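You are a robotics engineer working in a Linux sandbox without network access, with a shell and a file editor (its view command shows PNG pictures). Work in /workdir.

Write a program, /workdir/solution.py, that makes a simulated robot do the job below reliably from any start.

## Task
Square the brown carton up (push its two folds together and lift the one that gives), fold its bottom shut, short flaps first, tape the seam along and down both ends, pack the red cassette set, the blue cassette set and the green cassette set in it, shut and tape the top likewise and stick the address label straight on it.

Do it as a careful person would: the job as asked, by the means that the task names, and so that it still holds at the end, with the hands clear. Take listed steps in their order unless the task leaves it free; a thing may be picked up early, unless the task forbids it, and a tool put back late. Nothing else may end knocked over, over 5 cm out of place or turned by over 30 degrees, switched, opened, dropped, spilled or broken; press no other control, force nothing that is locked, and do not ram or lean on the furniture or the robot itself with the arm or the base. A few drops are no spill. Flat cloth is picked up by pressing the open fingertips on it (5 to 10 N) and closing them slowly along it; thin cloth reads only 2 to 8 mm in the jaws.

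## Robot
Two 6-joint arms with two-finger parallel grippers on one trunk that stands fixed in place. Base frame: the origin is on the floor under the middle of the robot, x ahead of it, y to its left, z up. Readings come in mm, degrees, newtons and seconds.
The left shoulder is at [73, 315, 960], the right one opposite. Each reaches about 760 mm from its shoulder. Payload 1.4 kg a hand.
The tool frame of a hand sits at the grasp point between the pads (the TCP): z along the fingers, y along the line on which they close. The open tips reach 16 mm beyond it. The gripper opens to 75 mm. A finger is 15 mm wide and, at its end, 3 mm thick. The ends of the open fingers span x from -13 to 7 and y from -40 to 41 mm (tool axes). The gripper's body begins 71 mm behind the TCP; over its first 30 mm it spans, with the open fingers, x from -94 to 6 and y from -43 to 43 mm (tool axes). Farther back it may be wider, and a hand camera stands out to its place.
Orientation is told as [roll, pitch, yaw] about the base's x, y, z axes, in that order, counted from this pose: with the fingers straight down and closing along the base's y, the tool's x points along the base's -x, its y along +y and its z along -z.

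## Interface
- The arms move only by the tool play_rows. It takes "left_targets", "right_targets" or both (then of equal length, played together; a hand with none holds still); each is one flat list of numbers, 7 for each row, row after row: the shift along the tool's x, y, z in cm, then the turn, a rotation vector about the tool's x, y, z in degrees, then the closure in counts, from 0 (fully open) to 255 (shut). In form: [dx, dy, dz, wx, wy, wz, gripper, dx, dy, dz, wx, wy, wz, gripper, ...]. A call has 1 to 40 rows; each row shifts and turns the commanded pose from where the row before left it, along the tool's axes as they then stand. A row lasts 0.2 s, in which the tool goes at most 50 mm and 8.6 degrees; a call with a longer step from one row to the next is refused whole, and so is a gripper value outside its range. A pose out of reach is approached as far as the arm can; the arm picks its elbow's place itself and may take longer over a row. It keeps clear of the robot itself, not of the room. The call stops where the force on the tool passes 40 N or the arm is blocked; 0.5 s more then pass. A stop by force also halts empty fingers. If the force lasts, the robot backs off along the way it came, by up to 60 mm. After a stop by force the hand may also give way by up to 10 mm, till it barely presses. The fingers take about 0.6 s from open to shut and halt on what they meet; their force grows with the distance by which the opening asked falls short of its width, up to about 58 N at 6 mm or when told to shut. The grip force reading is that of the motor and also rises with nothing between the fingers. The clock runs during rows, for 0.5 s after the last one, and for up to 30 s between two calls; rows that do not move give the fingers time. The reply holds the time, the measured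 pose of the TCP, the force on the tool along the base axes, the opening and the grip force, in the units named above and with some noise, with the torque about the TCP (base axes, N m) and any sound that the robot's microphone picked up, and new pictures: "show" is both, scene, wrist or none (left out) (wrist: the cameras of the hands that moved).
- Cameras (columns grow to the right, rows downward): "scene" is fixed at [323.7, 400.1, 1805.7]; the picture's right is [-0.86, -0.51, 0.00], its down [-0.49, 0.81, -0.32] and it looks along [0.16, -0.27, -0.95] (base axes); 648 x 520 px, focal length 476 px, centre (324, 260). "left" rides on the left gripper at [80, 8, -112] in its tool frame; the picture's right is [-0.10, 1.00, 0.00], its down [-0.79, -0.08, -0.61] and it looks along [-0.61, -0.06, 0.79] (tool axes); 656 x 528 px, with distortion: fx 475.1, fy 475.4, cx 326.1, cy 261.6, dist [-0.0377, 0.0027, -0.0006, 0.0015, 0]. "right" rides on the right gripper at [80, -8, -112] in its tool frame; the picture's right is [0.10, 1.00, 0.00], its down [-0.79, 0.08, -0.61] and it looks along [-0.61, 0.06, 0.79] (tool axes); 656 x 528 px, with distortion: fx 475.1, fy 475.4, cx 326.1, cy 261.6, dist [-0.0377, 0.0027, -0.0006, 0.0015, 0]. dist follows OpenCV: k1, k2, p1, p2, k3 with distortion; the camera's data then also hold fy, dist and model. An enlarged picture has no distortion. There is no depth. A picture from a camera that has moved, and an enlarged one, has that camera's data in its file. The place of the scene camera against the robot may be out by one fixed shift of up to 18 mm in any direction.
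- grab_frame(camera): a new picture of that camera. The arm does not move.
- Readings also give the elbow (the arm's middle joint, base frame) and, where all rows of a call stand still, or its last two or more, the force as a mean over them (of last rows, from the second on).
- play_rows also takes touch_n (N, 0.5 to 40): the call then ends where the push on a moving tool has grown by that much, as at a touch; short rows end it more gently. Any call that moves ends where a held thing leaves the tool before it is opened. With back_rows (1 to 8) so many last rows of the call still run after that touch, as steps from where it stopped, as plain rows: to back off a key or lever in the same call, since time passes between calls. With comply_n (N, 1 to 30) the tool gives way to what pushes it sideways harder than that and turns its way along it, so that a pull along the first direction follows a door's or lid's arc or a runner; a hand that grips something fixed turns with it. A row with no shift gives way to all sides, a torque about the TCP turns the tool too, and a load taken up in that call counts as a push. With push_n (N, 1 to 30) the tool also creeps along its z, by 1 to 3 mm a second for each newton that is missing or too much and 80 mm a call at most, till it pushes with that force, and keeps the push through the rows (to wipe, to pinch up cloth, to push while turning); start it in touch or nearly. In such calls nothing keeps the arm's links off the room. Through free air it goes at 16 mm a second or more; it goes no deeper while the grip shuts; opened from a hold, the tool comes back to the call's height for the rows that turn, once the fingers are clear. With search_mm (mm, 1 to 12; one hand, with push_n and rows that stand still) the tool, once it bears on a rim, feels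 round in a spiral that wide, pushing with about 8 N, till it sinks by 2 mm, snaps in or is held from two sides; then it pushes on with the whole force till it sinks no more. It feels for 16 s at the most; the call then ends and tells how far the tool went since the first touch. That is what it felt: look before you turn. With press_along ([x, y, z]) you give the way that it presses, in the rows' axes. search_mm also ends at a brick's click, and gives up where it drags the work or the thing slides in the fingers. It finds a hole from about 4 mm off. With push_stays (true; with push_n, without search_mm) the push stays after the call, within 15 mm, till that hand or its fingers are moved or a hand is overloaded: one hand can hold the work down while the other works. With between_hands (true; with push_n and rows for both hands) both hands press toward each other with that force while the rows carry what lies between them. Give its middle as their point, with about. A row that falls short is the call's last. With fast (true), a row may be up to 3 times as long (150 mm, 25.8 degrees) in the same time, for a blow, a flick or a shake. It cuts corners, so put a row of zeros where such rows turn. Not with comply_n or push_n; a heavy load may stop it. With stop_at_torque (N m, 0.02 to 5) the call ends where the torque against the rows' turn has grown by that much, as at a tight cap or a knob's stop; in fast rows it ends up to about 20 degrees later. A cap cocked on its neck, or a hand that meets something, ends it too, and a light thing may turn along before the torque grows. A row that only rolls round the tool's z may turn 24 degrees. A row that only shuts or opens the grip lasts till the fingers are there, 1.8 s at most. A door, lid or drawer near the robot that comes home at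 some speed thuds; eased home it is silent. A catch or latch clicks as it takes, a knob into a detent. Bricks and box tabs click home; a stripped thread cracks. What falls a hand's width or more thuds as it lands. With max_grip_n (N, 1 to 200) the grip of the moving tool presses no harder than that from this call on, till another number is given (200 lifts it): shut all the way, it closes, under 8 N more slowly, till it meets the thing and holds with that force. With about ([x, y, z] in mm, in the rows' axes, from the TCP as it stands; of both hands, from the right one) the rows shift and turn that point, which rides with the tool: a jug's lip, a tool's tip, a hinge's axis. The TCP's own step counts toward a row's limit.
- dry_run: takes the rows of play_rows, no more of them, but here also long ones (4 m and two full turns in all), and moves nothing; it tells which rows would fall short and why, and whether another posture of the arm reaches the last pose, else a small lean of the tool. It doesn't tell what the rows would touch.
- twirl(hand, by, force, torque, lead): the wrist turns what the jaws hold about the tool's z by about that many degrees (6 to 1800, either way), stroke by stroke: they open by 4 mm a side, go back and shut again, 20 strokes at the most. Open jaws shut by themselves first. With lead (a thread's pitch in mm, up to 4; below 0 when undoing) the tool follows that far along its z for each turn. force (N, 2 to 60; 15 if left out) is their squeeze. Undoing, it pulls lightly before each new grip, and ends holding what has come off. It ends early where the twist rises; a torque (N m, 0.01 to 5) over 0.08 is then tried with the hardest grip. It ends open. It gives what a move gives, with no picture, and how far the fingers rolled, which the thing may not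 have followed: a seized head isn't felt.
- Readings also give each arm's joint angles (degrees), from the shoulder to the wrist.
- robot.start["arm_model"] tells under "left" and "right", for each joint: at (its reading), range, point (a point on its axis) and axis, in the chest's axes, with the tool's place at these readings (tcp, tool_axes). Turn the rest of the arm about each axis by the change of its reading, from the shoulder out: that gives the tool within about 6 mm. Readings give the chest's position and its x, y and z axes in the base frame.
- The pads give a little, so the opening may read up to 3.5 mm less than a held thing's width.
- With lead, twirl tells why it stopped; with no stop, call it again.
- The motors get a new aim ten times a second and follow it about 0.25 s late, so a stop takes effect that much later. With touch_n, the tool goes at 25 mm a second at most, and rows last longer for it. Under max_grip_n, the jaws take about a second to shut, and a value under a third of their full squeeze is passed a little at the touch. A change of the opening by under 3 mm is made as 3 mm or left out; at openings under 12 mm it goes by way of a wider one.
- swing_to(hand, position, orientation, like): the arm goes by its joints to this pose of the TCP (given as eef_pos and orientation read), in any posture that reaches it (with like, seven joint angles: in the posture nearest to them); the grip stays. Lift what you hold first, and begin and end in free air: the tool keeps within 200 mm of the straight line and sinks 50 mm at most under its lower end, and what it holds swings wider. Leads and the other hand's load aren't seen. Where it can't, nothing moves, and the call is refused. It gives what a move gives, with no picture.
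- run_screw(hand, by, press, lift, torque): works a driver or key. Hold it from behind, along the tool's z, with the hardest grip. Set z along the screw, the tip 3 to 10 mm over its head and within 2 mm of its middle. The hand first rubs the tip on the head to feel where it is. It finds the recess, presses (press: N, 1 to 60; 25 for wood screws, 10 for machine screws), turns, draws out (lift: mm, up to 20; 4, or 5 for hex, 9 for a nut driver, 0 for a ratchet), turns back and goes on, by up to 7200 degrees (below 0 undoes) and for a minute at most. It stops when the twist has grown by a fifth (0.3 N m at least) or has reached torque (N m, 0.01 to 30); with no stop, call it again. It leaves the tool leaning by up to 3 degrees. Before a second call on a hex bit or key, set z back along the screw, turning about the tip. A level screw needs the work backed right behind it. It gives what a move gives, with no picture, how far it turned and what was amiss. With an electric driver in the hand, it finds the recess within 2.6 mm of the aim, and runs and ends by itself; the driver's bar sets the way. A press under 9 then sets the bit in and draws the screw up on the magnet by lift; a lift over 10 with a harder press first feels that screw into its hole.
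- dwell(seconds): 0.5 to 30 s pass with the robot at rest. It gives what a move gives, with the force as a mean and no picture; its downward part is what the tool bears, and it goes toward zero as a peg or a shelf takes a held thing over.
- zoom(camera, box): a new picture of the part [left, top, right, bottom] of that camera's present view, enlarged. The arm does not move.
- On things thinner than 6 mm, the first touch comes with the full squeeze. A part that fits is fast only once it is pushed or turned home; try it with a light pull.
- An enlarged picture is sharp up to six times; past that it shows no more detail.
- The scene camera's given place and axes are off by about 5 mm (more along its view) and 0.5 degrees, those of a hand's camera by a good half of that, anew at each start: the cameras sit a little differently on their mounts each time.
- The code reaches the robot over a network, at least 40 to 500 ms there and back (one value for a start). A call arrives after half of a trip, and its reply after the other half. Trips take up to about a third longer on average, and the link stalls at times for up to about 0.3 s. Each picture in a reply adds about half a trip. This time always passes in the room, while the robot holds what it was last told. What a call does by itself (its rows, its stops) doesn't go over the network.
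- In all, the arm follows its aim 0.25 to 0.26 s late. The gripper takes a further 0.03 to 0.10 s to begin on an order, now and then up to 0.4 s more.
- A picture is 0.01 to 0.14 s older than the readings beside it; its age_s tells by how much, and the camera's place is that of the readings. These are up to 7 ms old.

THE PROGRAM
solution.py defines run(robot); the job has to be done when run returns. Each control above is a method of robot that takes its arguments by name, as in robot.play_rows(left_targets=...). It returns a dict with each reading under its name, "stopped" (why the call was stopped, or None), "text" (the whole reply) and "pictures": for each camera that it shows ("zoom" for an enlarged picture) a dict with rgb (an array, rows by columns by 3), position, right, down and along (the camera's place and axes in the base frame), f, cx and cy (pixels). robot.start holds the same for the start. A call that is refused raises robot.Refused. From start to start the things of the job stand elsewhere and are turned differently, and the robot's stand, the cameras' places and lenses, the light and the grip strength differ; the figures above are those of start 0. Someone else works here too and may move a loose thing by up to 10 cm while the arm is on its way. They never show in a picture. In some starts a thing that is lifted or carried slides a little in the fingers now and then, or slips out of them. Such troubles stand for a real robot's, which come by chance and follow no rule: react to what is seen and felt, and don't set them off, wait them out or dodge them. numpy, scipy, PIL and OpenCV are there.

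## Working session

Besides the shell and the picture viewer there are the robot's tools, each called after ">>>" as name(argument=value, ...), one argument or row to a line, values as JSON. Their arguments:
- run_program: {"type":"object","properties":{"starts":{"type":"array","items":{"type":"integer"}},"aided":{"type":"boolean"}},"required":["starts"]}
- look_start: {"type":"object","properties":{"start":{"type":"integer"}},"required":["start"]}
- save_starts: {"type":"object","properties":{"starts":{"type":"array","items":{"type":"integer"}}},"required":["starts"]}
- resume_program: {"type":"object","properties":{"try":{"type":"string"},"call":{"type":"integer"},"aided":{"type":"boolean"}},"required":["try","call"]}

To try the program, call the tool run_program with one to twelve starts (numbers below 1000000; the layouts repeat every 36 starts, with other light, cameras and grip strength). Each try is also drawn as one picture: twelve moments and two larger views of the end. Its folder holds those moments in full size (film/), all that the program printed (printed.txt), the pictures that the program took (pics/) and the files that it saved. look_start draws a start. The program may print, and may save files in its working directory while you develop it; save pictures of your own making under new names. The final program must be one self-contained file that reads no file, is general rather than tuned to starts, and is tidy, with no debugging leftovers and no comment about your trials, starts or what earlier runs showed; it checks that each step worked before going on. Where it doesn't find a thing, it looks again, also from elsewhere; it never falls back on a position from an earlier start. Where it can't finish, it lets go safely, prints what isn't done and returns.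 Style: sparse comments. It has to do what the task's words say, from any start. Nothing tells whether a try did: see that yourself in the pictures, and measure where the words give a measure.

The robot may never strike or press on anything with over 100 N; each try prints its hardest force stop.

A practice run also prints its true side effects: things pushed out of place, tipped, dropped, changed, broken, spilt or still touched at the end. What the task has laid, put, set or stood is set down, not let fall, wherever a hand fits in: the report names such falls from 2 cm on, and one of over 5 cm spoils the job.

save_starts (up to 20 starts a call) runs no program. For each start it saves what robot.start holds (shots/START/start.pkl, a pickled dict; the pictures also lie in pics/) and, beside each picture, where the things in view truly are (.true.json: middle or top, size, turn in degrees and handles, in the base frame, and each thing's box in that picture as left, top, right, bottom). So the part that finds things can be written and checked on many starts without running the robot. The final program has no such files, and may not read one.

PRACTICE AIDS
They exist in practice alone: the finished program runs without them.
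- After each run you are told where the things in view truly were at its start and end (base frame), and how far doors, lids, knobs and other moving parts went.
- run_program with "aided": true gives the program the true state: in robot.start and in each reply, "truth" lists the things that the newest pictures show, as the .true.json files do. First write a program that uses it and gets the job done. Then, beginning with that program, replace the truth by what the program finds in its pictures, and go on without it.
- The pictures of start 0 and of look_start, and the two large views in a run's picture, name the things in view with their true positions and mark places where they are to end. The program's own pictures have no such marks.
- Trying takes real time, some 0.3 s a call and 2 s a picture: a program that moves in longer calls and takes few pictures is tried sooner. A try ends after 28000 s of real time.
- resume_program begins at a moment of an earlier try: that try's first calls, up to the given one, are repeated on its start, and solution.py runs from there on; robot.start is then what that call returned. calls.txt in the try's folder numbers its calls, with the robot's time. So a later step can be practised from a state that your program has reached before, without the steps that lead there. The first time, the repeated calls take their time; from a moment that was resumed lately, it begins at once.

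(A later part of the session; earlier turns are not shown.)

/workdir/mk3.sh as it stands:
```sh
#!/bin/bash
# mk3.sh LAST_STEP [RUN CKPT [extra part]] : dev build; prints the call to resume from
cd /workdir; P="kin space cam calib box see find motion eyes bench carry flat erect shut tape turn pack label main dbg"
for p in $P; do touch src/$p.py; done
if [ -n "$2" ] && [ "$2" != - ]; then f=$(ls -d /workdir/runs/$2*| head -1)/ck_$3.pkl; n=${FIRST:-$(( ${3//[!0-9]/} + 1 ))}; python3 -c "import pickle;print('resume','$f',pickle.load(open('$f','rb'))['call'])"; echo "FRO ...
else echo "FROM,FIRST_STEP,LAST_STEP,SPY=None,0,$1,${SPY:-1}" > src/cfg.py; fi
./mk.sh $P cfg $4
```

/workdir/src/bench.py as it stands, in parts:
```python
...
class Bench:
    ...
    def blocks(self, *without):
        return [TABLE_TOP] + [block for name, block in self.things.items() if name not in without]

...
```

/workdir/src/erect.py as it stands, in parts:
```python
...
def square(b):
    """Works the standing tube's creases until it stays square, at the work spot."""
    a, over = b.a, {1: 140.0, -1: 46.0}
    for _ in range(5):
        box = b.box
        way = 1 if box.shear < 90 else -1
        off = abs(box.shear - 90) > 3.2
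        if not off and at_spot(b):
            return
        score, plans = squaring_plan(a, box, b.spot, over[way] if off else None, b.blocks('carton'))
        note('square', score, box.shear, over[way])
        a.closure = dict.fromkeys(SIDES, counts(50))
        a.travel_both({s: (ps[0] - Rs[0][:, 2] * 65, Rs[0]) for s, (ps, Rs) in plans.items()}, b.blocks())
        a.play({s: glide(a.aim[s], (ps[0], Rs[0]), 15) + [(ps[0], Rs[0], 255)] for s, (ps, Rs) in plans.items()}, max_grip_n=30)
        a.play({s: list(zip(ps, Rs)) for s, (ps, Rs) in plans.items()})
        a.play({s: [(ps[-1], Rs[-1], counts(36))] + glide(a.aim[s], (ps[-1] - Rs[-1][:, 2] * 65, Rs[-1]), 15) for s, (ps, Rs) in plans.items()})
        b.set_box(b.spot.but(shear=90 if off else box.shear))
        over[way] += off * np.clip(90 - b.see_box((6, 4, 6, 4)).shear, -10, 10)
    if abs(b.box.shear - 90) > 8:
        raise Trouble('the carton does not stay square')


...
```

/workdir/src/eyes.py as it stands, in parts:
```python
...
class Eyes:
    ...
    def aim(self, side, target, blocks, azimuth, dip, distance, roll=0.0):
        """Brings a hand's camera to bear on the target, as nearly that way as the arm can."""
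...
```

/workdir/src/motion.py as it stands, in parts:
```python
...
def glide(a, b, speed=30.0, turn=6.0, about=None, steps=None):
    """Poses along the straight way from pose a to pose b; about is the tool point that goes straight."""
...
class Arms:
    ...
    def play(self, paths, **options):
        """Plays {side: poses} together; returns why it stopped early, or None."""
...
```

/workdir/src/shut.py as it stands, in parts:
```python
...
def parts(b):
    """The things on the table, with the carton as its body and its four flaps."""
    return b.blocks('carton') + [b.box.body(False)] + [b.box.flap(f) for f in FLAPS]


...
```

```bash
cd /workdir && cat src/shut.py src/tape.py src/turn.py src/main.py src/dbg.py; cat mk.sh fake.py an.py log.sh
```

```text
CREASE = 160.0, 330.0
FAR, NEAR, FIRST, SECOND = FLAPS
FAR_FINGER = vec(0, -39, 16)


def poke(box, flap, angles, radius, along):
    """Where a fingertip bears on a flap at these angles, and the force that it takes."""
    angles = np.asarray(angles, float)
    push = -box.flap_axes(flap, angles)[..., 0] * (CREASE[flap[0]] / radius * np.clip(angles / 15, 0, 1))[:, None]
    return box.on_flap(flap, angles, radius, along, 4), push


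def tip_path(side, tips, forces, Rs, at=TIP):
    return [braced(side, t - R @ at, R, f, at) for t, f, R in zip(tips, forces, np.broadcast_to(Rs, (len(tips), 3, 3)))]


def tip_plan(a, side, tips, Rs, blocks, touched, width=0, at=TIP, other=False):
    Rs = repeated(Rs, len(tips)) if Rs.ndim == 3 else Rs
    ps = tips - Rs @ at
    return a.score(side, ps, Rs, width, blocks, touched, other), ps, Rs


def pinch_plan(a, side, box, flap, angles, grips, blocks):
    """The best way to pinch a flap and turn it through these angles: score, positions and axes."""
    along, radius, lean, roll = np.array(list(itertools.product(*grips, (90, -90))), float).T[..., None]
    ps = box.on_flap(flap, angles, radius, along)
    Rs = box.flap_axes(flap, angles) @ rot(X, 180 - lean) @ rot(Z, roll)
    around = blocks + [box.flap(f) for f in FLAPS if f != flap]
    score = np.minimum(a.score(side, ps[:, ::2], Rs[:, ::2], 6, around, [box.body(False)], False),
                       a.score(side, *approach(ps, Rs), 36, around + [box.body(False)], other=False))
    return best_path((score, ps, Rs))


def parts(b):
    """The things on the table, with the carton as its body and its four flaps."""
    return b.blocks('carton') + [b.box.body(False)] + [b.box.flap(f) for f in FLAPS]


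def pinch(b, side, p, R):
    b.a.closure[side] = counts(36)
    b.a.reach(side, p - R[:, 2] * 60, R, parts(b))
    b.a.move(side, p, R, speed=15)
    b.a.grip(side, 0, max_grip_n=30)


def unpinch(a, side, p, R):
    a.move(side, p, R, speed=8)
    a.grip(side, 22)
    a.shift(side, -R[:, 2] * 60, speed=15)


def bearing_down(side, ps, Rs):
    return [braced(side, p, R, -Z * 2, np.zeros(3)) for p, R in zip(ps, Rs)]


def straddle_plan(a, box, blocks):
    """The open left hand leads the near short flap down; the open right hand follows on the far one and spans both."""
    length, across = box.axes.T[:2]
    lead = vec(-12, 0, 8, 15, 22, 30, 38, 45, 52, 60, 70, 80, 90, 100, 100, 100, 100)
    trail = vec(-12, 0, 9, 18, 27, 35, 42, 47, 51, 55, 58, 60, 62, 65, 76, 87, 97)
    ways = {'left': (*poke(box, NEAR, lead, np.interp(lead, (0, 60), (58, 42)), 0), frame(length * sin(54) - Z * cos(54), across), TIP),
            'right': (*poke(box, FAR, trail, 62.5, -25), rot(length, np.interp(trail, (0, 97), (35, 17))) @ frame(-Z, -length), FAR_FINGER)}
    around = blocks + [box.flap(f) for f in LONG]
    score = min(tip_plan(a, s, tips, np.broadcast_to(Rs, (1, len(tips), 3, 3)), around, [], 75, at)[0][0] for s, (tips, _, Rs, at) in ways.items())
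    return score, {s: tip_path(s, *way) for s, way in ways.items()}


def first_plan(a, box, blocks):
    angles = np.linspace(box.folds[2], 66, 13)
    return pinch_plan(a, 'left', box.but(folds=(95, 95, *box.folds[2:])), FIRST, angles, ((75, 82, 88), (42, 50, 56), (60, 70, 80)), blocks)


def shut(b):
    """Pushes both short flaps flat, traps them under one long flap and folds the other in."""
    a, box, blocks = b.a, b.box, b.blocks('carton')
    length, across = box.axes.T[:2]
    score, paths = straddle_plan(a, box, blocks)
    note('straddle', score, paths['left'][0][1].T @ box.axes)
    a.closure = dict.fromkeys(SIDES, 0)
    a.travel_both({s: (path[0][0] - path[0][1][:, 2] * 50, path[0][1]) for s, path in paths.items()}, parts(b))
    a.play({s: glide(a.aim[s], path[0], 15) for s, path in paths.items()})
    spy(b, 'ready')
    a.play({s: path[:7] for s, path in paths.items()})
    spy(b, 'short')
    a.play({s: path[7:14] for s, path in paths.items()})
    spy(b, 'short')
    a.play({s: path[14:] for s, path in paths.items()})
    note('right', (a.point('right') - box.middle) @ box.axes, 'left', (a.point('left') - box.middle) @ box.axes)
    spy(b, 'straddled')
    a.shift('left', Z * 15 - length * 15, speed=8)
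    a.shift('left', Z * 10 - length * 50)
    b.set_box(box.but(folds=(97, 97, *box.folds[2:])))
    score, ps, Rs = first_plan(a, box, blocks)
    note('first', score, (ps[0] - box.middle) @ box.axes, Rs[0].T @ box.axes)
    pinch(b, 'left', ps[0], Rs[0])
    path = bearing_down('left', ps, Rs)
    a.play({'left': path[:10]})
    spy(b, 'first')
    a.shift('right', Z * 25 - across * 3, speed=8)
    a.shift('right', Z * 75 - across * 15)
    a.play({'left': path[10:] + path[-1:] * 5 + path[:9:-1]})
    spy(b, 'first')
    b.set_box(box.but(folds=(90, 90, 55, box.folds[3])))
    angles = vec(-18, -8, 0, 7, 15, 22, 30, 40, 50, 60, 70, 80, 92) + min(0, box.folds[3]) * np.linspace(1, 0, 13)
    tips, forces = poke(box, SECOND, angles, 60, -62)
    leans = hands(bearing(across) + vec(0, 15, 30), (30, 42), (0,))
    score, _, axes = best_path(tip_plan(a, 'right', tips, leans, blocks, [box.flap(SECOND, angles), box.body(False)], other=True))
    note('second', score, axes[0].T @ box.axes)
    pushing = tip_path('right', tips, forces, axes)
    a.closure['right'] = 255
    a.travel('right', *pushing[0], parts(b))
    a.play({'right': pushing[:9], 'left': [braced('left', ps[10], Rs[10], -Z * 2 - f * (1, 1, 0), np.zeros(3)) for f in forces[:9]]})
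    spy(b, 'second')
    a.move('left', *path[10])
    unpinch(a, 'left', ps[6], Rs[6])
    a.play({'right': pushing[9:] + pushing[-1:] * 3})
    spy(b, 'second')
    a.play({'right': list(zip(tips - axes @ TIP, axes))[:5:-1]})
    a.shift('right', Z * 40 - across * 20)
    b.set_box(box.but(folds=(86, 86, 34, 47)))
    b.see_box((6, 4, 1, 6))
ROLLER = vec(141, -51.5, 0)
GUN_BALLS = np.array([(0, 0, z, 13) for z in (-16, 0, 16)] + [(x, 31.5, 0, 15) for x in (-175, -225, -255, -282)]
                     + [(-106 + 28 * cos(t), 60 + 28 * sin(t), 0, 30) for t in range(0, 360, 45)]
                     + [(-25, 20, 0, 28), (-50, 30, 0, 28), (-145, 70, -20, 12)])
# The tool's pose in the gun's frame, which has its origin in the roller, x toward the nose and y toward the roll.
GUN_GRIP = vec(-178, 31.5, 0), frame(vec(sin(18), 0, -cos(18)), -Y)
# The roller's way: along the carton, over its top, the handle's tilt, and the push along the carton and up.
DOWN_FAR = [(135, 40, 80, 0, 0), (130, -60, 80, 0, 0)]
UP_FAR = [(116, -60, 80, -5, 0), (116, -40, 80, -5, 1.3), (116, -20, 80, -5, 1.3), (116, -4, 80, -5, 1.3)]
OVER_FAR = [(119, -2, 80, 0, 0), (117, 16, 78, 0, 0), (98, 17, 75, 0, 0), (98, 12, 75, 0, -6), (72, 12, 72, -1.5, -6)]
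ALONG = [(x, 12, tilt, -1.5, -6) for x, tilt in ((50, 62), (20, 55), (-10, 50), (-40, 45), (-70, 40), (-100, 35))]
OVER_NEAR = [(-102, 16, 35, 0, 0), (-121, 15, 35, 0, 0), (-121, -18, 32, 0, 0), (-116, -18, 32, 5, 0)]
DOWN_NEAR = [(-116, -38, 30, 5, -1.3), (-116, -58, 30, 5, -1.3)]
CUT = [(-120, -60, 30, 0, 0), (-120, -60, 50, 0, 0), (-140, -30, 50, 0, 0), (-140, 60, 55, 0, 0)]


def gun_pose(box, along, height, tilt):
    """The gun upright over the seam with its handle raised by tilt."""
    length = box.axes[:, 0]
    return box.at(along, 0, DEPTH / 2 + 1.5 + height), np.column_stack([length, Z, np.cross(length, Z)]) @ rot(Z, -tilt)


def holding(pose, grip):
    return pose[0] + pose[1] @ grip[0], pose[1] @ grip[1]


def gun_load(grip):
    return np.column_stack([(GUN_BALLS[:, :3] - grip[0]) @ grip[1], GUN_BALLS[:, 3]])


def taping_plan(a, box, blocks):
    way = DOWN_FAR + OVER_FAR[3:] + ALONG[1::2] + OVER_NEAR[2:3] + DOWN_NEAR[1:] + CUT[1:]
    ps, Rs = map(np.array, zip(*(holding(gun_pose(box, *k[:3]), GUN_GRIP) for k in way)))
    return a.score('right', ps[None], Rs[None], 22, blocks, [box.body(False)], False, gun_load(GUN_GRIP))
def lowest(box):
    """How far the carton's middle lies over its lowest point."""
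    body = box.body()
    return np.abs(body.axes[2]) @ body.size / 2 + (box.middle - body.middle)[2] - 1


def carrying_plan(a, box, goal, pitch, blocks):
    """Open hands on both long walls: they raise the carton's near side by pitch and set it down at goal (x, y, yaw of its width)."""
    across, t = box.axes[:, 1], np.linspace(0, 1, 25)
    on = np.clip(1.3 * t - 0.15, 0, 1)
    turns = rot(Z, wrap(goal[2] - bearing(across)) * on) @ rot(across, pitch * on)
    middles = box.middle + np.outer(on, vec(*goal[:2], 0) - box.middle)
    middles[:, 2] = TABLE + vec(*(lowest(box.but(axes=R @ box.axes)) for R in turns)) + np.minimum(16, 110 * np.minimum(t, 1 - t))
    ahead, plans = np.cross(across, Z), {}
    lean, rise, flip = np.array(list(itertools.product(range(35, 66, 5), range(-20, 91, 10), (1, -1))), float).T[..., None]
    for side in SIDES:
        inward = across * SIGN[side]
        fingers = inward * sin(lean) + cos(lean) * (ahead * sin(rise) - Z * cos(rise))
        grips = np.array([frame(z, y) for z, y in zip(fingers, flip * (ahead * cos(rise) + Z * sin(rise)))])
        Rs = turns @ grips[:, None]
        ps = middles - turns @ inward * (WIDTH / 2 + 7) - Rs @ TIP
        slab = Block(middles[::4, None], turns[::4] @ box.axes, (LENGTH + 8, WIDTH + 8, 250))
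        plans[side] = a.score(side, ps[:, ::4], Rs[:, ::4], 50, blocks, [slab], other=False), ps, Rs
    return *a.pair(plans, (50, 50)), turns, box.but(middle=middles[-1], axes=turns[-1] @ box.axes)
def work_spot(b, height, under):
    """Where the standing carton is best folded and taped."""
    a, blocks = b.a, b.blocks('carton', *ORDER)
    places = sorted(itertools.product(range(400, 561, 20), range(-120, 161, 20), range(-60, -14, 5)),
                    key=lambda p: norm(vec(p[0] - 485, p[1] + 50, (p[2] + 40) * 4)))
    best = -np.inf, None
    for x, y, yaw in places:
        box = Carton((x, y, TABLE + height), yaw, under=[under] * 4)
        rim = outline(Block((x, y, TABLE + 30), yaw, box.body().size))
        score = min(inside(b.table, rim).min() - 10, gap(rim, blocks[1:]) - 45, 8)
        for plan, bonus in ((taping_plan, 0), (straddle_plan, 1), (first_plan, 2)):
            score = min(score, plan(a, box, blocks)[0] + bonus) if score > best[0] else score
        best = max(best, (score, box), key=lambda option: option[0])
        if score >= 8:
            break
    note('spot', best[0], best[1].middle, bearing(best[1].axes[:, 0]))
    return best[1]


def choose_spots(b):
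    b.spot, b.packing_spot = work_spot(b, 119, 0), work_spot(b, 50, 90)


STEPS = [('find the things', Bench.take_stock), ('find room to work', choose_spots), ('open the carton', open_carton), ('stand it up', stand_up),
         ('square it', square), ('fold the bottom shut', shut)]
np.set_printoptions(precision=1,suppress=True,linewidth=200)
import pickle,copy,time,traceback
_log=open('log.txt','w')
def fmt(x):
    if isinstance(x,(float,np.floating)): return '%.1f'%x
    if isinstance(x,np.ndarray): return np.array2string(x,precision=2 if np.abs(x).max(initial=0)<1.01 else 1,suppress_small=True).replace('\n','')
    if isinstance(x,(list,tuple)): return '('+' '.join(map(fmt,x))+')'
    if isinstance(x,dict): return ' '.join(f'{k}={fmt(v)}' for k,v in x.items())
    return str(x)
def note(*a): print(*map(fmt,a),file=_log,flush=True)
FAKE=False; _B=[None]; _T=[None]
class Tap:
    def __init__(s,r,n=0): s.r,s.n,s.truth,s.last=r,n,[],None; _T[0]=s
    def __getattr__(s,n):
        f=getattr(s.r,n)
        if n in('start','Refused'): return f
        def g(**k):
            s.n+=1; r=f(**k)
            if r.get('pictures'): s.truth=r.get('truth',[])
            h=[l for l in r.get('text','').split('\n') if l.startswith('heard')]
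            if h: note('   call',s.n,*h)
            return r
        return g
def ang(T):
    d={t['name'].replace('brown carton ',''):t['now'] for t in T if 'now' in t}
    w=[v if k[0] in 'lr' else 180-v for k,v in d.items() if 'wall' in k]
    f=' '.join(k[0].upper()+k.split()[1][0]+':%d'%round(v) for k,v in sorted(d.items(),key=lambda kv:kv[0].split()[1]+kv[0]) if 'flap' in k and abs(v)>=1)
    c={t['name'][13:]:t for t in T if t['name'].startswith('brown carton')}
    mid=[np.add(c[p]['centre'],c[q]['centre'])/2 for p,q in(('','back wall'),('left wall','right wall')) if p in c and q in c]
    return 'W',w[0] if w else None,f,mid[:1] or [t['centre'] for k,t in c.items() if k==''],[(t['yaw'],t['tilt']) for k,t in c.items() if k=='']
def spy(b,tag=''):
    a=b.a
    if FAKE: return
    if tag=='seen': note('  seen',b.box.middle,bearing(b.box.axes[:,0]),b.box.shear,b.box.folds,'|',*ang(_T[0].truth)); return
    if SPY: a.robot.zoom(camera='scene',box=_box(b,b.box.middle,520))
    note('  #%d'%_T[0].n,tag,*(ang(_T[0].truth) if SPY else ()),*[(s[0],a.lag(s).round().astype(int).tolist(),a.force(s).round().astype(int).tolist(),a.opening(s)) for s in SIDES])
def _box(b,middle,size):
    w=b.e.whole; full=vec(*w.rgb.shape[1::-1]); half=full/2*np.clip(size*w.K[0,0]/norm(middle-w.p)/full[1],1/6,.99); c=np.clip(w.project(middle),half,full-half)
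    return [int(v) for v in(*(c-half),*(c+half))]
def thing(name): return [t for t in _T[0].truth if t['name']==name]
_view0=Eyes.view
def _view(self,source,picture):
    v=_view0(self,source,picture); v.truth=_T[0].truth; v.t=self.a.reply['time']; v.n=_T[0].n; v.cal=dict(FOOT),dict(ZERO),copy.deepcopy(self.error),dict(self.white)
    if not FAKE:
        with open('views.pkl','ab') as f: pickle.dump({k:(cv2.imencode('.jpg',x,[1,97])[1] if k=='rgb' else x) for k,x in vars(v).items() if k not in('masks','free')},f)
    return v
Eyes.view=_view
def enc(x):
    if isinstance(x,(Block,Carton,View)): return ('@',type(x).__name__,{k:v for k,v in vars(x).items() if k not in('masks','free','truth','cal')})
    if isinstance(x,dict): return {k:enc(v) for k,v in x.items()}
    return x
def dec(x):
    if isinstance(x,tuple) and len(x)==3 and isinstance(x[0],str) and x[0]=='@':
        o=object.__new__(globals()[x[1]]); vars(o).update(x[2]); return o
    if isinstance(x,dict): return {k:dec(v) for k,v in x.items()}
    return x
def save(b,name):
    if FAKE: return
    st=dict(b={k:v for k,v in vars(b).items() if k not in('a','e')},a={k:v for k,v in vars(b.a).items() if k not in('robot','reply')},
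            e={k:v for k,v in vars(b.e).items() if k not in('a','robot')},FOOT=dict(FOOT),ZERO=dict(ZERO),reply={k:v for k,v in b.a.reply.items() if k!='pictures'},call=_T[0].n)
    pickle.dump(enc(st),open(f'ck_{name}.pkl','wb')); note('== checkpoint',name,'call',_T[0].n,'t',b.a.reply['time'],'cpu',time.process_time())
def resumed(robot,path):
    st=dec(pickle.load(open(path,'rb'))); FOOT.update(st['FOOT']); ZERO.update(st['ZERO'])
    if FAKE: robot.put(st['reply'])
    b=object.__new__(Bench); b.a=object.__new__(Arms); b.e=object.__new__(Eyes)
    vars(b).update(st['b']); vars(b.a).update(st['a']); vars(b.e).update(st['e'])
    b.a.robot=b.e.robot=Tap(robot,st['call']); b.a.reply=st['reply']; b.e.a=b.a; b.e.place(b.e.whole)
    return b
def run(robot):
    b=_B[0]=resumed(robot,FROM) if FROM else Bench(Tap(robot))
    try:
        for i,(name,step) in enumerate(STEPS):
            if FIRST_STEP<=i<=LAST_STEP:
                note('>>',i,name); step(b); save(b,i)
        if 'extra' in globals(): extra(b); save(b,'x')
    except Exception:
        note(traceback.format_exc()[-900:])
        if FAKE: raise
#!/bin/bash
cd /workdir; for f in "$@"; do cat src/$f.py; echo; echo; done > solution.py; python3 -m py_compile solution.py
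# kinematic dry run of solution.py: fake.py START... (perception = truth)
import os,sys,pickle,copy,inspect,time
import numpy as np
from lays import layouts
L=layouts(); os.makedirs('/tmp/fk',exist_ok=True); os.chdir('/tmp/fk')
def one(st):
    g={}; exec(compile(open('/workdir/solution.py').read(),'/workdir/solution.py','exec'),g); g['FAKE']=True; g['_log']=open(f'/tmp/fk/{st}.txt','w')
    to_rpy=lambda R: g['Rot'].from_matrix(R@g['DOWN']).as_euler('xyz',degrees=True); vec=g['vec']; note=g['note']
    class Fake:
        class Refused(Exception): pass
        def __init__(s):
            s.r=pickle.load(open(f'/workdir/shots/{st}/start.pkl','rb')); s.pics=s.r['pictures']; s.r['stopped']=None; s.P={}; s.rows=0
            for k in g['SIDES']: s.set(k,*g['read_pose'](k,np.array([-40,-5,88,75,90,0.])))
            s.start=s.r
        def put(s,r):
            s.r={**r,'pictures':s.pics}
            for k in g['SIDES']: s.set(k,np.array(r[k+'_eef_pos']),g['from_rpy'](r[k+'_orientation']))
        def set(s,k,p,R): s.P[k]=(p,R); s.r={**s.r,k+'_eef_pos':list(p),k+'_orientation':list(to_rpy(R))}
        def play_rows(s,**kw):
            names=' '.join(f.function for f in inspect.stack(0)[:9])
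            for k in g['SIDES']:
                rows=kw.get(k+'_targets')
                if not rows: continue
                p,R=s.P[k]; worst=(99,)
                for i,r in enumerate(np.reshape(rows,(-1,7))):
                    if np.linalg.norm(r[:3])>5 or np.linalg.norm(r[3:6])>8.6: note('!!LONG',k,i,r)
                    p=p+R@r[:3]*10; R=R@g['from_rotvec'](r[3:6]); q=g['read_joints'](k,p,R); room=np.minimum(q-g['LIMITS'][:,0],g['LIMITS'][:,1]-q).min()
                    room=min(room,np.linalg.norm(g['read_pose'](k,q)[0]-p)*-1+50*(np.linalg.norm(g['read_pose'](k,q)[0]-p)<.5))
                    if room<worst[0]: worst=(room,i,p.round(),q.round())
                if worst[0]<1.5: note('!!REACH',names[16:70],k,worst)
                s.set(k,p,R); w=75*(1-r[6]/255)
                if abs(w-s.r.get('w'+k,-9))>1: s.r[k+'_opening']=max(w,36 if 'cassette' in names else 22 if 'gun' in names else 1.5)
                s.r['w'+k]=w
            s.r={**s.r,'time':s.r['time']+.5+.2*len(rows or kw['left_targets'])/7}
            return s.r
        def zoom(s,**k): return {**s.r,'pictures':{'zoom':s.pics['scene']}}
        def __getattr__(s,n): return lambda **k: s.r
    def feel(s,side,way,far,step=5,at=g['TIP']):
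        s.shift(side,way*far*.5); return s.point(side,at)
    g['Arms'].feel=feel
    g['fit']=lambda shape,guess,*a,**k:(np.array(guess,float),1.,500.)
    g['Eyes'].view=lambda s,src,pic:g['View'](s.a.robot.start['pictures']['scene'],src)
    g['Eyes'].place=lambda s,v:v
    def stock(b):
        l=L[st%36]; f=l['feeder']; lab=l['label'] or (*(vec(*f[:2])-26*g['heading'](f[2]+90)[:2]),f[2])
        b.table=(f[0]-105 if f else 250,600,-790)
        lf=l['leaf'] or (b.table[0]+570,0,-90); b.things['leaflet']=g['easel']((lf[0]-96,lf[1]),lf[2],470)
        b.set_gun(vec(*(l['gun'] or (f[0]+175,f[1]-40,-90)))); b.set_box(g['lying'](*l['carton'])); b.set_label(vec(*lab))
        cs=l['cas']+[(420,560,0),(330,560,0)]
        b.things.update({c:g['cassette'](*p) for c,p in zip(g['ORDER'],cs)})
    g['STEPS'][0]=('stock',stock)
    g['find_gun']=lambda *a:g['_B'][0].gun; g['find_label']=lambda *a:g['_B'][0].label
    t=time.time(); r=Fake()
    try: g['run'](r); end='ok'
    except Exception as e: end=repr(e)
    txt=open(f'/tmp/fk/{st}.txt').read()
    if len(sys.argv)==2: print(txt[-5000:])
    print(st,end,'%.0fs cpu %.0fs sim'%(time.time()-t,r.r['time']),txt.count('!!'),'!!',flush=True)
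if __name__=='__main__':
    S=[int(x) for x in sys.argv[1:]] or range(36)
    if len(S)>1:
        import multiprocessing as mp
        with mp.Pool(2) as p: p.map(one,S,1)
    else: one(S[0])
import pickle,numpy as np,itertools
src=open('/workdir/solution.py').read().replace("open('log.txt','w')","__import__('sys').stdout")
exec(compile(src,'/workdir/solution.py','exec'),globals())
class R0: start=pickle.load(open('/workdir/shots/13/start.pkl','rb'))
a=Arms(R0); B=[TABLE_TOP,easel((658,-1),-98,470),Block((325,-416,777),-71,(122,144,76)),Block((538,-452,769),-99,(307,125,58))]
def why(side,ps,Rs,blocks,width=10,load=None,touched=()):
    q,room=inverse(side,ps,Rs); b=arm_balls(side,q,width,load)
    for i in range(len(ps)):
        d=np.array([k.distance(b[i,:,:3])-b[i,:,3] for k in list(blocks)+ROBOT_BODY]); d[len(blocks):,:4]=99; k,j=np.unravel_index(d.argmin(),d.shape)
        print('  ',side[0],i,ps[i].round().astype(int).tolist(),'q',q[i].round().astype(int).tolist(),'room',int(room[i]),'gap',int(d.min()),'block',k,'ball',j,'touched',int(gap(arm_balls(side,q[i],width,tips=False),touched)))
#!/bin/bash
cd /workdir; d=$(ls -dt runs/${RUN}* | head -1); echo $d; tail -${1:-60} $d/log.txt | sed 's/[][(),]/ /g; s/\. / /g; s/  */ /g' | cut -c1-${2:-190}
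```

```bash
cd /workdir; cat show.py; ls runs | tail -8
```

```text
from tools import *
# show.py COLS W suffix:index ... : brightened montage of pictures of the newest run (index from the end)
d=sorted(glob.glob('runs/*'))[-1] if not os.environ.get('RUN') else glob.glob('runs/'+os.environ['RUN']+'*')[0]; ims=[]
for k in sys.argv[3:]:
    kind,_,idx=k.partition(':'); fs=sorted(glob.glob(f'{d}/pics/*_{kind}.png'),key=lambda f:int(os.path.basename(f).split('_')[0]))
    fs=[fs[-int(i)] for i in idx.split(',')] if idx and idx[0]!='l' else fs[-int(idx[1:] or 99):]
    for f in fs:
        im=(255*(np.array(Image.open(f).convert('RGB'))/255.)**.7).astype(np.uint8); cv2.putText(im,os.path.basename(f)[:-4],(4,22),0,.8,(255,255,0),2); ims.append(im)
grid(ims,int(sys.argv[1]),int(sys.argv[2]))
057_start2
057_start22
057_start33
057_start4
057_start6
057_start7
057_start8
058_start13
```

```bash
cd /workdir && cat src/x5.py src/x6.py src/x8.py src/x9.py; cat lays.py; RUN=058 ./log.sh 50 200
```

```text
def run(robot):
    a=Arms(robot); B=[OB[0],Block((419,514,776),90,CASSETTE),Block((496,496,776),90,CASSETTE)]+OB[3:]+[TABLE_TOP]
    box=true_box(robot) or Carton((472,-33,859),-37)
    length, across = box.axes[:, 0], box.axes[:, 1]
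    first,second=(1,1),(1,-1)
    pin=lambda t:(box.on_flap(first,t,50,75),box.flap_axes(first,t)@rot(X,100)@rot(Z,-90))
    if robot.__class__.__name__=='Fake':
        a.closure['left']=255; a.travel('left',*pin(70),B)
    a.move('left',*braced('left',*pin(56),-Z*2,np.zeros(3)))
    angles = vec(-18, -8, 0, 7, 15, 22, 30, 40, 50, 60, 70, 80, 92)
    rt, rf = fold_tips(box, second, angles, 60, -62)
    R = best_of(tip_plan(a, 'right', rt, hands(bearing(across)+vec(0,15,30),(30,42),(0,)), B, [box.flap(second, angles), box.body()], other=True), 'L2')
    rp = tip_path('right', rt, rf, R)
    lp=[braced('left',*pin(56),-Z*2-f*vec(1,1,0),np.zeros(3)) for f in rf]
    a.grip('right',0)
    a.travel('right', *rp[0], B + [box.flap(second), box.body()])
    for part in (slice(0,5),slice(5, 7),slice(7,10), slice(10, 13)):
        a.play({'right': rp[part],'left':lp[part]}, show='scene'); st(a, 'L2'); print('  tips',a.point('right')-rt[part][-1],a.pose('left')[0]-pin(56)[0])
    a.play({'left':[pin(45),pin(35)]})
    a.grip('left',25); a.shift('left',-a.aim['left'][1][:,2]*60,show='scene'); st(a,'out')
    a.play({'right':[(t-R@TIP,R) for t in rt[:5:-1]]},show='scene'); st(a,'off')
    a.shift('right',Z*40); a.park('right',B+[box.body(60)])
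    box=true_box(robot) or box; look(a)
    length, across = box.axes[:, 0], box.axes[:, 1]
    tips=np.array([box.at(-20,y,h) for y,h in((8,130),(8,100),(6,85),(3,70),(0,60),(0,54),(0,51))]); lf=-Z*vec(0,0,4,8,10,10,10)[:,None]
    Rs=np.array([frame(length*sin(t)-Z*cos(t),across) for t in (35,45)])
    R=best_of(tip_plan(a,'left',tips,Rs,B,[box.body()],75,other=True),'hold')
    path=tip_path('left',tips,lf,R)
    a.grip('left',75); a.travel('left',*path[0],B+[box.body(),box.flap(first,30),box.flap(second,48)],show='wrist')
    for part in(slice(0,4),slice(4,7)): a.play({'left':path[part]},show='both'); st(a,'hold')
    print('tip',(a.point('left')-box.middle)@box.axes)
    zoomat(robot,box.middle+Z*50,350)
    gun=(vec(538,-452,769)+rot(Z,-99)@vec(142,-51,0),rot(Z,-99)); g=gun_grip(178,18,-1); p,R=holding(gun,g)
    a.closure['right']=70; a.travel('right',p+Z*70,R,B+[box.body()])
    a.move('right',p,speed=15,show='wrist'); print('grip',a.grip('right',0,max_grip_n=200))
    a.shift('right',Z*30,speed=8)
    a.shift('right',Z*120,speed=15,rest=3,show='both'); rep(a,'right'); truth(a.reply,'gun')
def run(robot):
    a=Arms(robot); B=[OB[0],Block((419,514,776),90,CASSETTE),Block((496,496,776),90,CASSETTE)]+[OB[3],OB[5]]+[TABLE_TOP]
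    box=Carton((478,-28.5,859),-37)
    length, across = box.axes[:, 0], box.axes[:, 1]
    g=gun_grip(178,18,-1)
    HL=frame(length*sin(35)-Z*cos(35),across)
    gun=(vec(538,-452,919)+rot(Z,-99)@vec(142,-51,0),rot(Z,-99))
    if robot.__class__.__name__=='Fake':
        a.travel('left',box.at(-20,0,52)-HL@TIP,HL,B)
        a.travel('right',*holding(gun,g),B); a.reply['right_opening']=22
    a.aim['right']=a.command['right']=holding(gun,g)
    a.closure['left']=0; a.closure['right']=255
    a.shift('left',Z*5,speed=4)
    take_up_gun(a,g); at=-g[0]@g[1]; MEMO['off']=vec(-3,3,18)
    def hp(k,f=(0,0)):
        p,G=gun_pose(box,*k); p,R=holding((p,rot(box.axes[:,0],4)@G),g)
        return braced('right',p+MEMO['off'],R,box.axes[:,0]*f[0]+Z*f[1],at)
    def go(k,f=(0,0),**o):
        a.move('right',*hp(k,f),about=at,show='scene',**{'speed':8,'turn':4,**o}); g1(a,box,g,(k,f))
        MEMO['off']=0.4*MEMO['off']+0.6*(gun_now(a,g)[0]-gun_true(a,g))
    a.travel('right',*hp((135,40,80)),B+[box.body()]); a.level('right'); go((135,0,80)); go((130,-60,80),speed=15)
    go((116,-60,80),(-5,0))
    for h in(-40,-20,-4): go((116,h,80),(-5,1.3))
    robot.grab_frame(camera='left')
    go((119,-2,80)); go((117,16,78)); go((98,17,75)); go((98,12,75),(0,-6)); robot.grab_frame(camera='left'); go((75,12,72),(-1.5,-6))
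    K=[(50,12,62),(20,12,55),(-10,12,50),(-40,12,45),(-70,12,40),(-100,12,35),(-120,15,35),(-116,-20,30),(-116,-60,30)]
    rb=arm_balls('right',inverse('right',*map(np.array,zip(*[hp(k) for k in K])))[0],22,a.load['right'])
    Rs=hands(bearing(-across)+np.arange(-60,61,15),(20,30,40,50),range(-180,180,30)); best=None
    for x in(-20,20):
        tips=np.array([box.at(x,60,h) for h in(90,51)]); sc,ps,RR=tip_plan(a,'left',tips,Rs,B,[box.body()],0)
        top=np.flatnonzero(sc>8); lb=arm_balls('left',inverse('left',ps[top,1],Rs[top])[0],0)
        ap=np.array([gap_between(b,rb).min() for b in lb]); tot=np.minimum(sc[top],ap-3)-30*Rs[top,2,2]; i=tot.argmax(); print(x,tot[i],sc[top[i]],ap[i],Rs[top[i]][:,2],Rs[top[i]][:,0])
        if best is None or tot[i]>best[0]: best=tot[i],tips,Rs[top[i]]
    _,tips,R=best
    a.shift('left',Z*12,speed=4); a.shift('left',Z*30-length*40); box=true_box(robot) or box
    a.grip('left',0); a.travel('left',tips[0]-R@TIP,R,B+[box.body()]); a.level('left')
    a.move('left',tips[1]+Z*16-R@TIP); t=a.feel('left',-Z,30,step=4); print('touch',(t-box.middle)@box.axes); box=true_box(robot) or box
    R=a.pose('left')[1]
    for f in(6,14):
        a.move('left',*braced('left',t-R@TIP,R,-Z*f),speed=5); print(a.point('left')-t,a.force('left')); box=true_box(robot) or box
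    for k in K[:6]: go(k,(-1.5,-6))
    box=true_box(robot) or box
    go((-102,16,35)); go((-121,15,35)); go((-121,-6,32)); go((-116,-6,32),(5,0))
    for h in(-25,-45,-60,-75): go((-116,h,25),(5,-1.3))
    box=true_box(robot) or box
    go((-120,-70,25)); go((-118,-70,45)); go((-135,-30,45)); go((-135,40,55),speed=20); go((-135,90,55),speed=20)
    a.shift('left',Z*60+across*30)
    a.travel('right',holding(gun,g)[0]-Z*50,holding(gun,g)[1],B+[box.body()]); a.park('left',B+[box.body()]); box=true_box(robot) or box
    zoomat(robot,box.at(0,0,30),350)
    watch(a,'left',box.at(-104,0,20),(-37,-60,-90),B+[box.body()],els=(20,30,40,50),ds=(250,300))
def run(robot):
    a,e=dev(robot); flat=lying(487,71,-88).body(FLAP,FLAP); B=OB+[flat,TABLE_TOP]
    u=heading(-71); v=np.cross(Z,u); c=vec(305,-424,815); feeder=Block(c+v*30-Z*38,-71,(120,110,74)); O=[b for b in B if b is not OB[3]]
    a.park('left',B); a.grip('left',75)
    peek(a,e,'right',c-v*45,B,azs=(-71,-50,-90,-30),els=(35,50,65),ds=(200,260))
    a.park('right',B)
    R=rot(u,-60)@frame(v*cos(-15)+u*sin(-15),Z); up=R[:,1]*np.sign(R[2,1])
    far=c-v*36+Z*2.5
    at=lambda w:far-up*w/2-R@TIP
    a.closure['right']=int(255*(1-32/75))
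    print(a.score('right',np.array([[at(32)+Z*40,at(32),at(0)]]),np.array([[R]*3]),32,O,[feeder]))
    a.travel('right',at(32)+Z*45,R,B); a.level('right')
    peek(a,e,'left',c-v*45,B,azs=(-71,-80,-90),els=(15,25,35),ds=(230,300,380))
    a.move('right',at(32),speed=8); keep(e.hand('left')); keep(e.hand('right')); rep(a,'right'); print(lab(a))
    for w in(20,10,0):
        a.play({'right':[(at(w),R,int(255*(1-w/75)))]*2},max_grip_n=25); keep(e.hand('left')); rep(a,'right'); print(lab(a),heard(a))
    keep(e.hand('right'))
    for d in(Z*10,Z*15,Z*20+v*5,Z*25+v*20,Z*30+v*30,Z*40):
        a.shift('right',d,speed=6); keep(e.hand('left')); rep(a,'right'); print(lab(a),heard(a))
    keep(e.hand('right')); keep(e.scene(c+Z*70,300))
def run(robot):
    a,e=dev(robot); restore(a); flat=lying(487,71,-88).body(FLAP,FLAP); B=OB+[flat,TABLE_TOP]
    p,R=a.pose('right'); u=heading(-74); L=rot(u,-66)@np.column_stack([u,np.cross(Z,u),Z]); c=vec(340,-424,919)
    Lh=R.T@L; ch=R.T@(c-p); print(Lh,ch); end=ch+Lh[:,1]*57
    top=752.5; u=heading(0); v=Y; tip=vec(487,-3,top)
    def at(theta,back,h):
        G=rot(u,-theta)@np.column_stack([u,v,Z])@Lh.T; return tip-v*back+Z*h-G@(end-Lh[:,1]*93),G
    a.park('left',B)
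    for th in(30,35,40,45,50):
        P=[at(th,93*cos(th),93*sin(th)+15),at(th,90,7)]
        print(th,a.score('right',np.array([[x[0] for x in P]]),np.array([[x[1] for x in P]]),10,[b for b in B if b is not flat],[flat]))
    th=40
    a.load['right']=np.array([[*(ch+Lh@vec(x,y,0)),10] for x in(-30,30) for y in(0,48)])
    a.travel('right',*at(th,93*cos(th),93*sin(th)+30),B); a.level('right'); a.load['right']=None
    peek(a,e,'left',tip-v*50+Z*20,B,azs=(0,-20,-40,180,160,200),els=(20,30,40),ds=(230,300))
    def s(tag): keep(e.hand('left')); rep(a,'right',tag); print(lab(a),heard(a))
    for t in(40,30,20,12,5):
        a.move('right',*at(th,93*cos(t)-(40-t)*.08,93*sin(t)),speed=4); s(t)
    a.grip('right',10); s('open')
    for k in range(3):
        a.shift('right',-v*10+Z*2,speed=3); s('back')
    a.shift('right',-v*30+Z*30,speed=8); s('away'); keep(e.scene(tip-v*50,300))
import json,glob,pickle
import numpy as np
def layouts():
    L={}
    for s in range(36):
        T={}
        fs=glob.glob(f'/workdir/shots/{s}/pics/*.true.json')+glob.glob(f'/workdir/shots/{s+36}/pics/*.true.json')+glob.glob(f'/workdir/shots/{s+72}/pics/*.true.json')
        for f in fs:
            for t in json.load(open(f))['things']:
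                if 'centre' in t and 'yaw' in t: T[t['name']+(str(t['centre']) if 'cass' in t['name'] else '')]=(*t['centre'][:2],t['yaw'])
        L[s]=dict(carton=T.get('brown carton'),feeder=T.get('label feeder'),label=T.get('address label'),gun=T.get('red tape gun'),leaf=T.get('leaflet'),cas=[v for k,v in T.items() if 'cass' in k])
    return L
if __name__=='__main__':
    for s,l in layouts().items(): print(s,[k for k,v in l.items() if v is None],end='; ')
runs/058_start13
>> 0 find the things
== checkpoint 0 call 94 t 137.9 cpu 25.1
>> 1 find room to work
spot 8 460 -60 859 -40.0
spot 6.4 440 -120 790 -55.0
== checkpoint 1 call 94 t 137.9 cpu 32.7
>> 2 open the carton
bring 478.7 64.8 -88.3 480 90 -90 4 blue 
pick blue 0 0 0 26 0 0 -1 15.0 15.0
slide 13.7 478.7 64.8 -88.3 480 90 -90 
moved? -0.3 1.3 -0 1.0 1350
bring 481.5 80.8 -90.6 481.5 80.8 -90.6 3 
open 9.2 -25.0 0.13 0.7 -0.71 0.29 0.77 -0.57 0.37 -0 -0.93 
moved? -0.2 0.27 -0.27 1.0 1900
levels left=4.6 right=7.5
at ledge 0.1 -112.2 14.4 
on ledge -0.2 -111.8 12.9 
under 336.8 -25.9 8.3 0.5 -113.1 11.4 
 #179 lifted W 2.0 506 38.5 746.5 -86.0 0 l -12 -2 -9 -2 0 8 0.0 r 0 2 3 0 1 0 0.0 
 #181 over W 2.0 506 38.5 746.5 -86.0 0 l -12 -2 -9 0 1 6 0.0 r 3 1 2 -1 -1 1 0.0 
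opened 493 101.8 -86.5 3.6 
 #192 opened W 2.0 506 38.5 746.5 -86.0 0 l -6 -3 2 -1 0 -1 0.0 r 0 -1 1 -1 0 -1 0.0 
bring 493.3 102.1 -86.2 493.3 102.1 -86.2 5 
open 10.0 -25.0 0.31 0.63 -0.71 0.18 0.62 -0.77 0.37 0.02 -0.93 
moved? -0.24 0.02 -0.03 1.0 1820
levels left=4.3 right=6.7
at ledge 0.5 -113.7 10.9 
on ledge -0 -113.4 7.5 
under 336.3 -23.1 7.6 1.7 -118.2 4.5 
 #236 lifted W 28.9 Fb:1 508.5 61 778.5 -84.0 1 l -12 -5 -14 0 2 10 0.3 r -9 11 5 3 -4 -1 0.0 
 #238 over W 12.7 Ft:1 504 116 759 -84.0 0 l -11 -7 -14 -1 1 10 0.0 r -2 0 -2 -2 -1 0 0.0 
Traceback most recent call last :
 File "solution.py" line 1842 in run
 note '>>' i name ; step b ; save b i 
 ~~~~^^^
 File "solution.py" line 1476 in open_carton
 found = b.search 'carton' lambda v: best_fit shape guesses 8 8 4 7 v 'card' b.solids 'carton' 10 lying *pose 82 .middle 
 File "solution.py" line 1139 in search
 raise Trouble f'the {name} is not to be seen' 
<run_path>.Trouble: the carton is not to be seen
```

```bash
cd /workdir && python3 - <<'E'
import re
s=open('src/erect.py').read()
s=s.replace("for s, (ps, Rs) in plans.items()}, b.blocks())\n        a.play({s: glide(a.aim[s], (ps[0], Rs[0]), 15)","for s, (ps, Rs) in plans.items()}, parts(b))\n        a.play({s: glide(a.aim[s], (ps[0], Rs[0]), 15)")
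open('src/erect.py','w').write(s)
E
grep -n "parts(b)" src/erect.py; ./mk3.sh 2 058 1; OMP_NUM_THREADS=1 python3 fake.py 13 | tail -30
```

```text
79:        a.travel_both({s: (ps[0] - Rs[0][:, 2] * 65, Rs[0]) for s, (ps, Rs) in plans.items()}, parts(b))
resume /workdir/runs/058_start13/ck_1.pkl 94
>> 2 open the carton
bring [479.2  65.1 -88.4] [450.  60. -90.] 5 (blue)
pick blue 0 [ 0.  0. 26.] [ 0.  0. -1.] 15.0 15.0
slide 13.7 [479.2  65.1 -88.4] [450.  60. -90.]
moved? [0. 0. 0.] 1.0 500.0
bring [450.  60. -90.] [450.  60. -90.] 3 ()
part 9.2 [ 0.5   0.5  -0.71] [ 0.33 -0.   -0.95]
moved? [0. 0. 0.] 1.0 500.0
ledge -0.6 6.3 -1.1 [   0.1 -112.    -1.7]
ledge -0.6 7.5 0.1 [   0.1 -110.    -0.5]
ledge -0.6 8.7 1.3 [   0.1 -108.1    0.7]
ledge -0.6 9.9 2.5 [   0.2 -106.1    1.9]
under -0.7 [332.4 -14.7   0.3] [   1.2 -121.1   -5.7]
bring [450.  60. -90.] [450.  60. -90.] 3 ()
push -18.8 ([-0.   -0.31 -0.95] [ 0.17 -0.   -0.98])
moved? [0. 0. 0.] 1.0 500.0

13 ok 8s cpu 257s sim 0 !!
```

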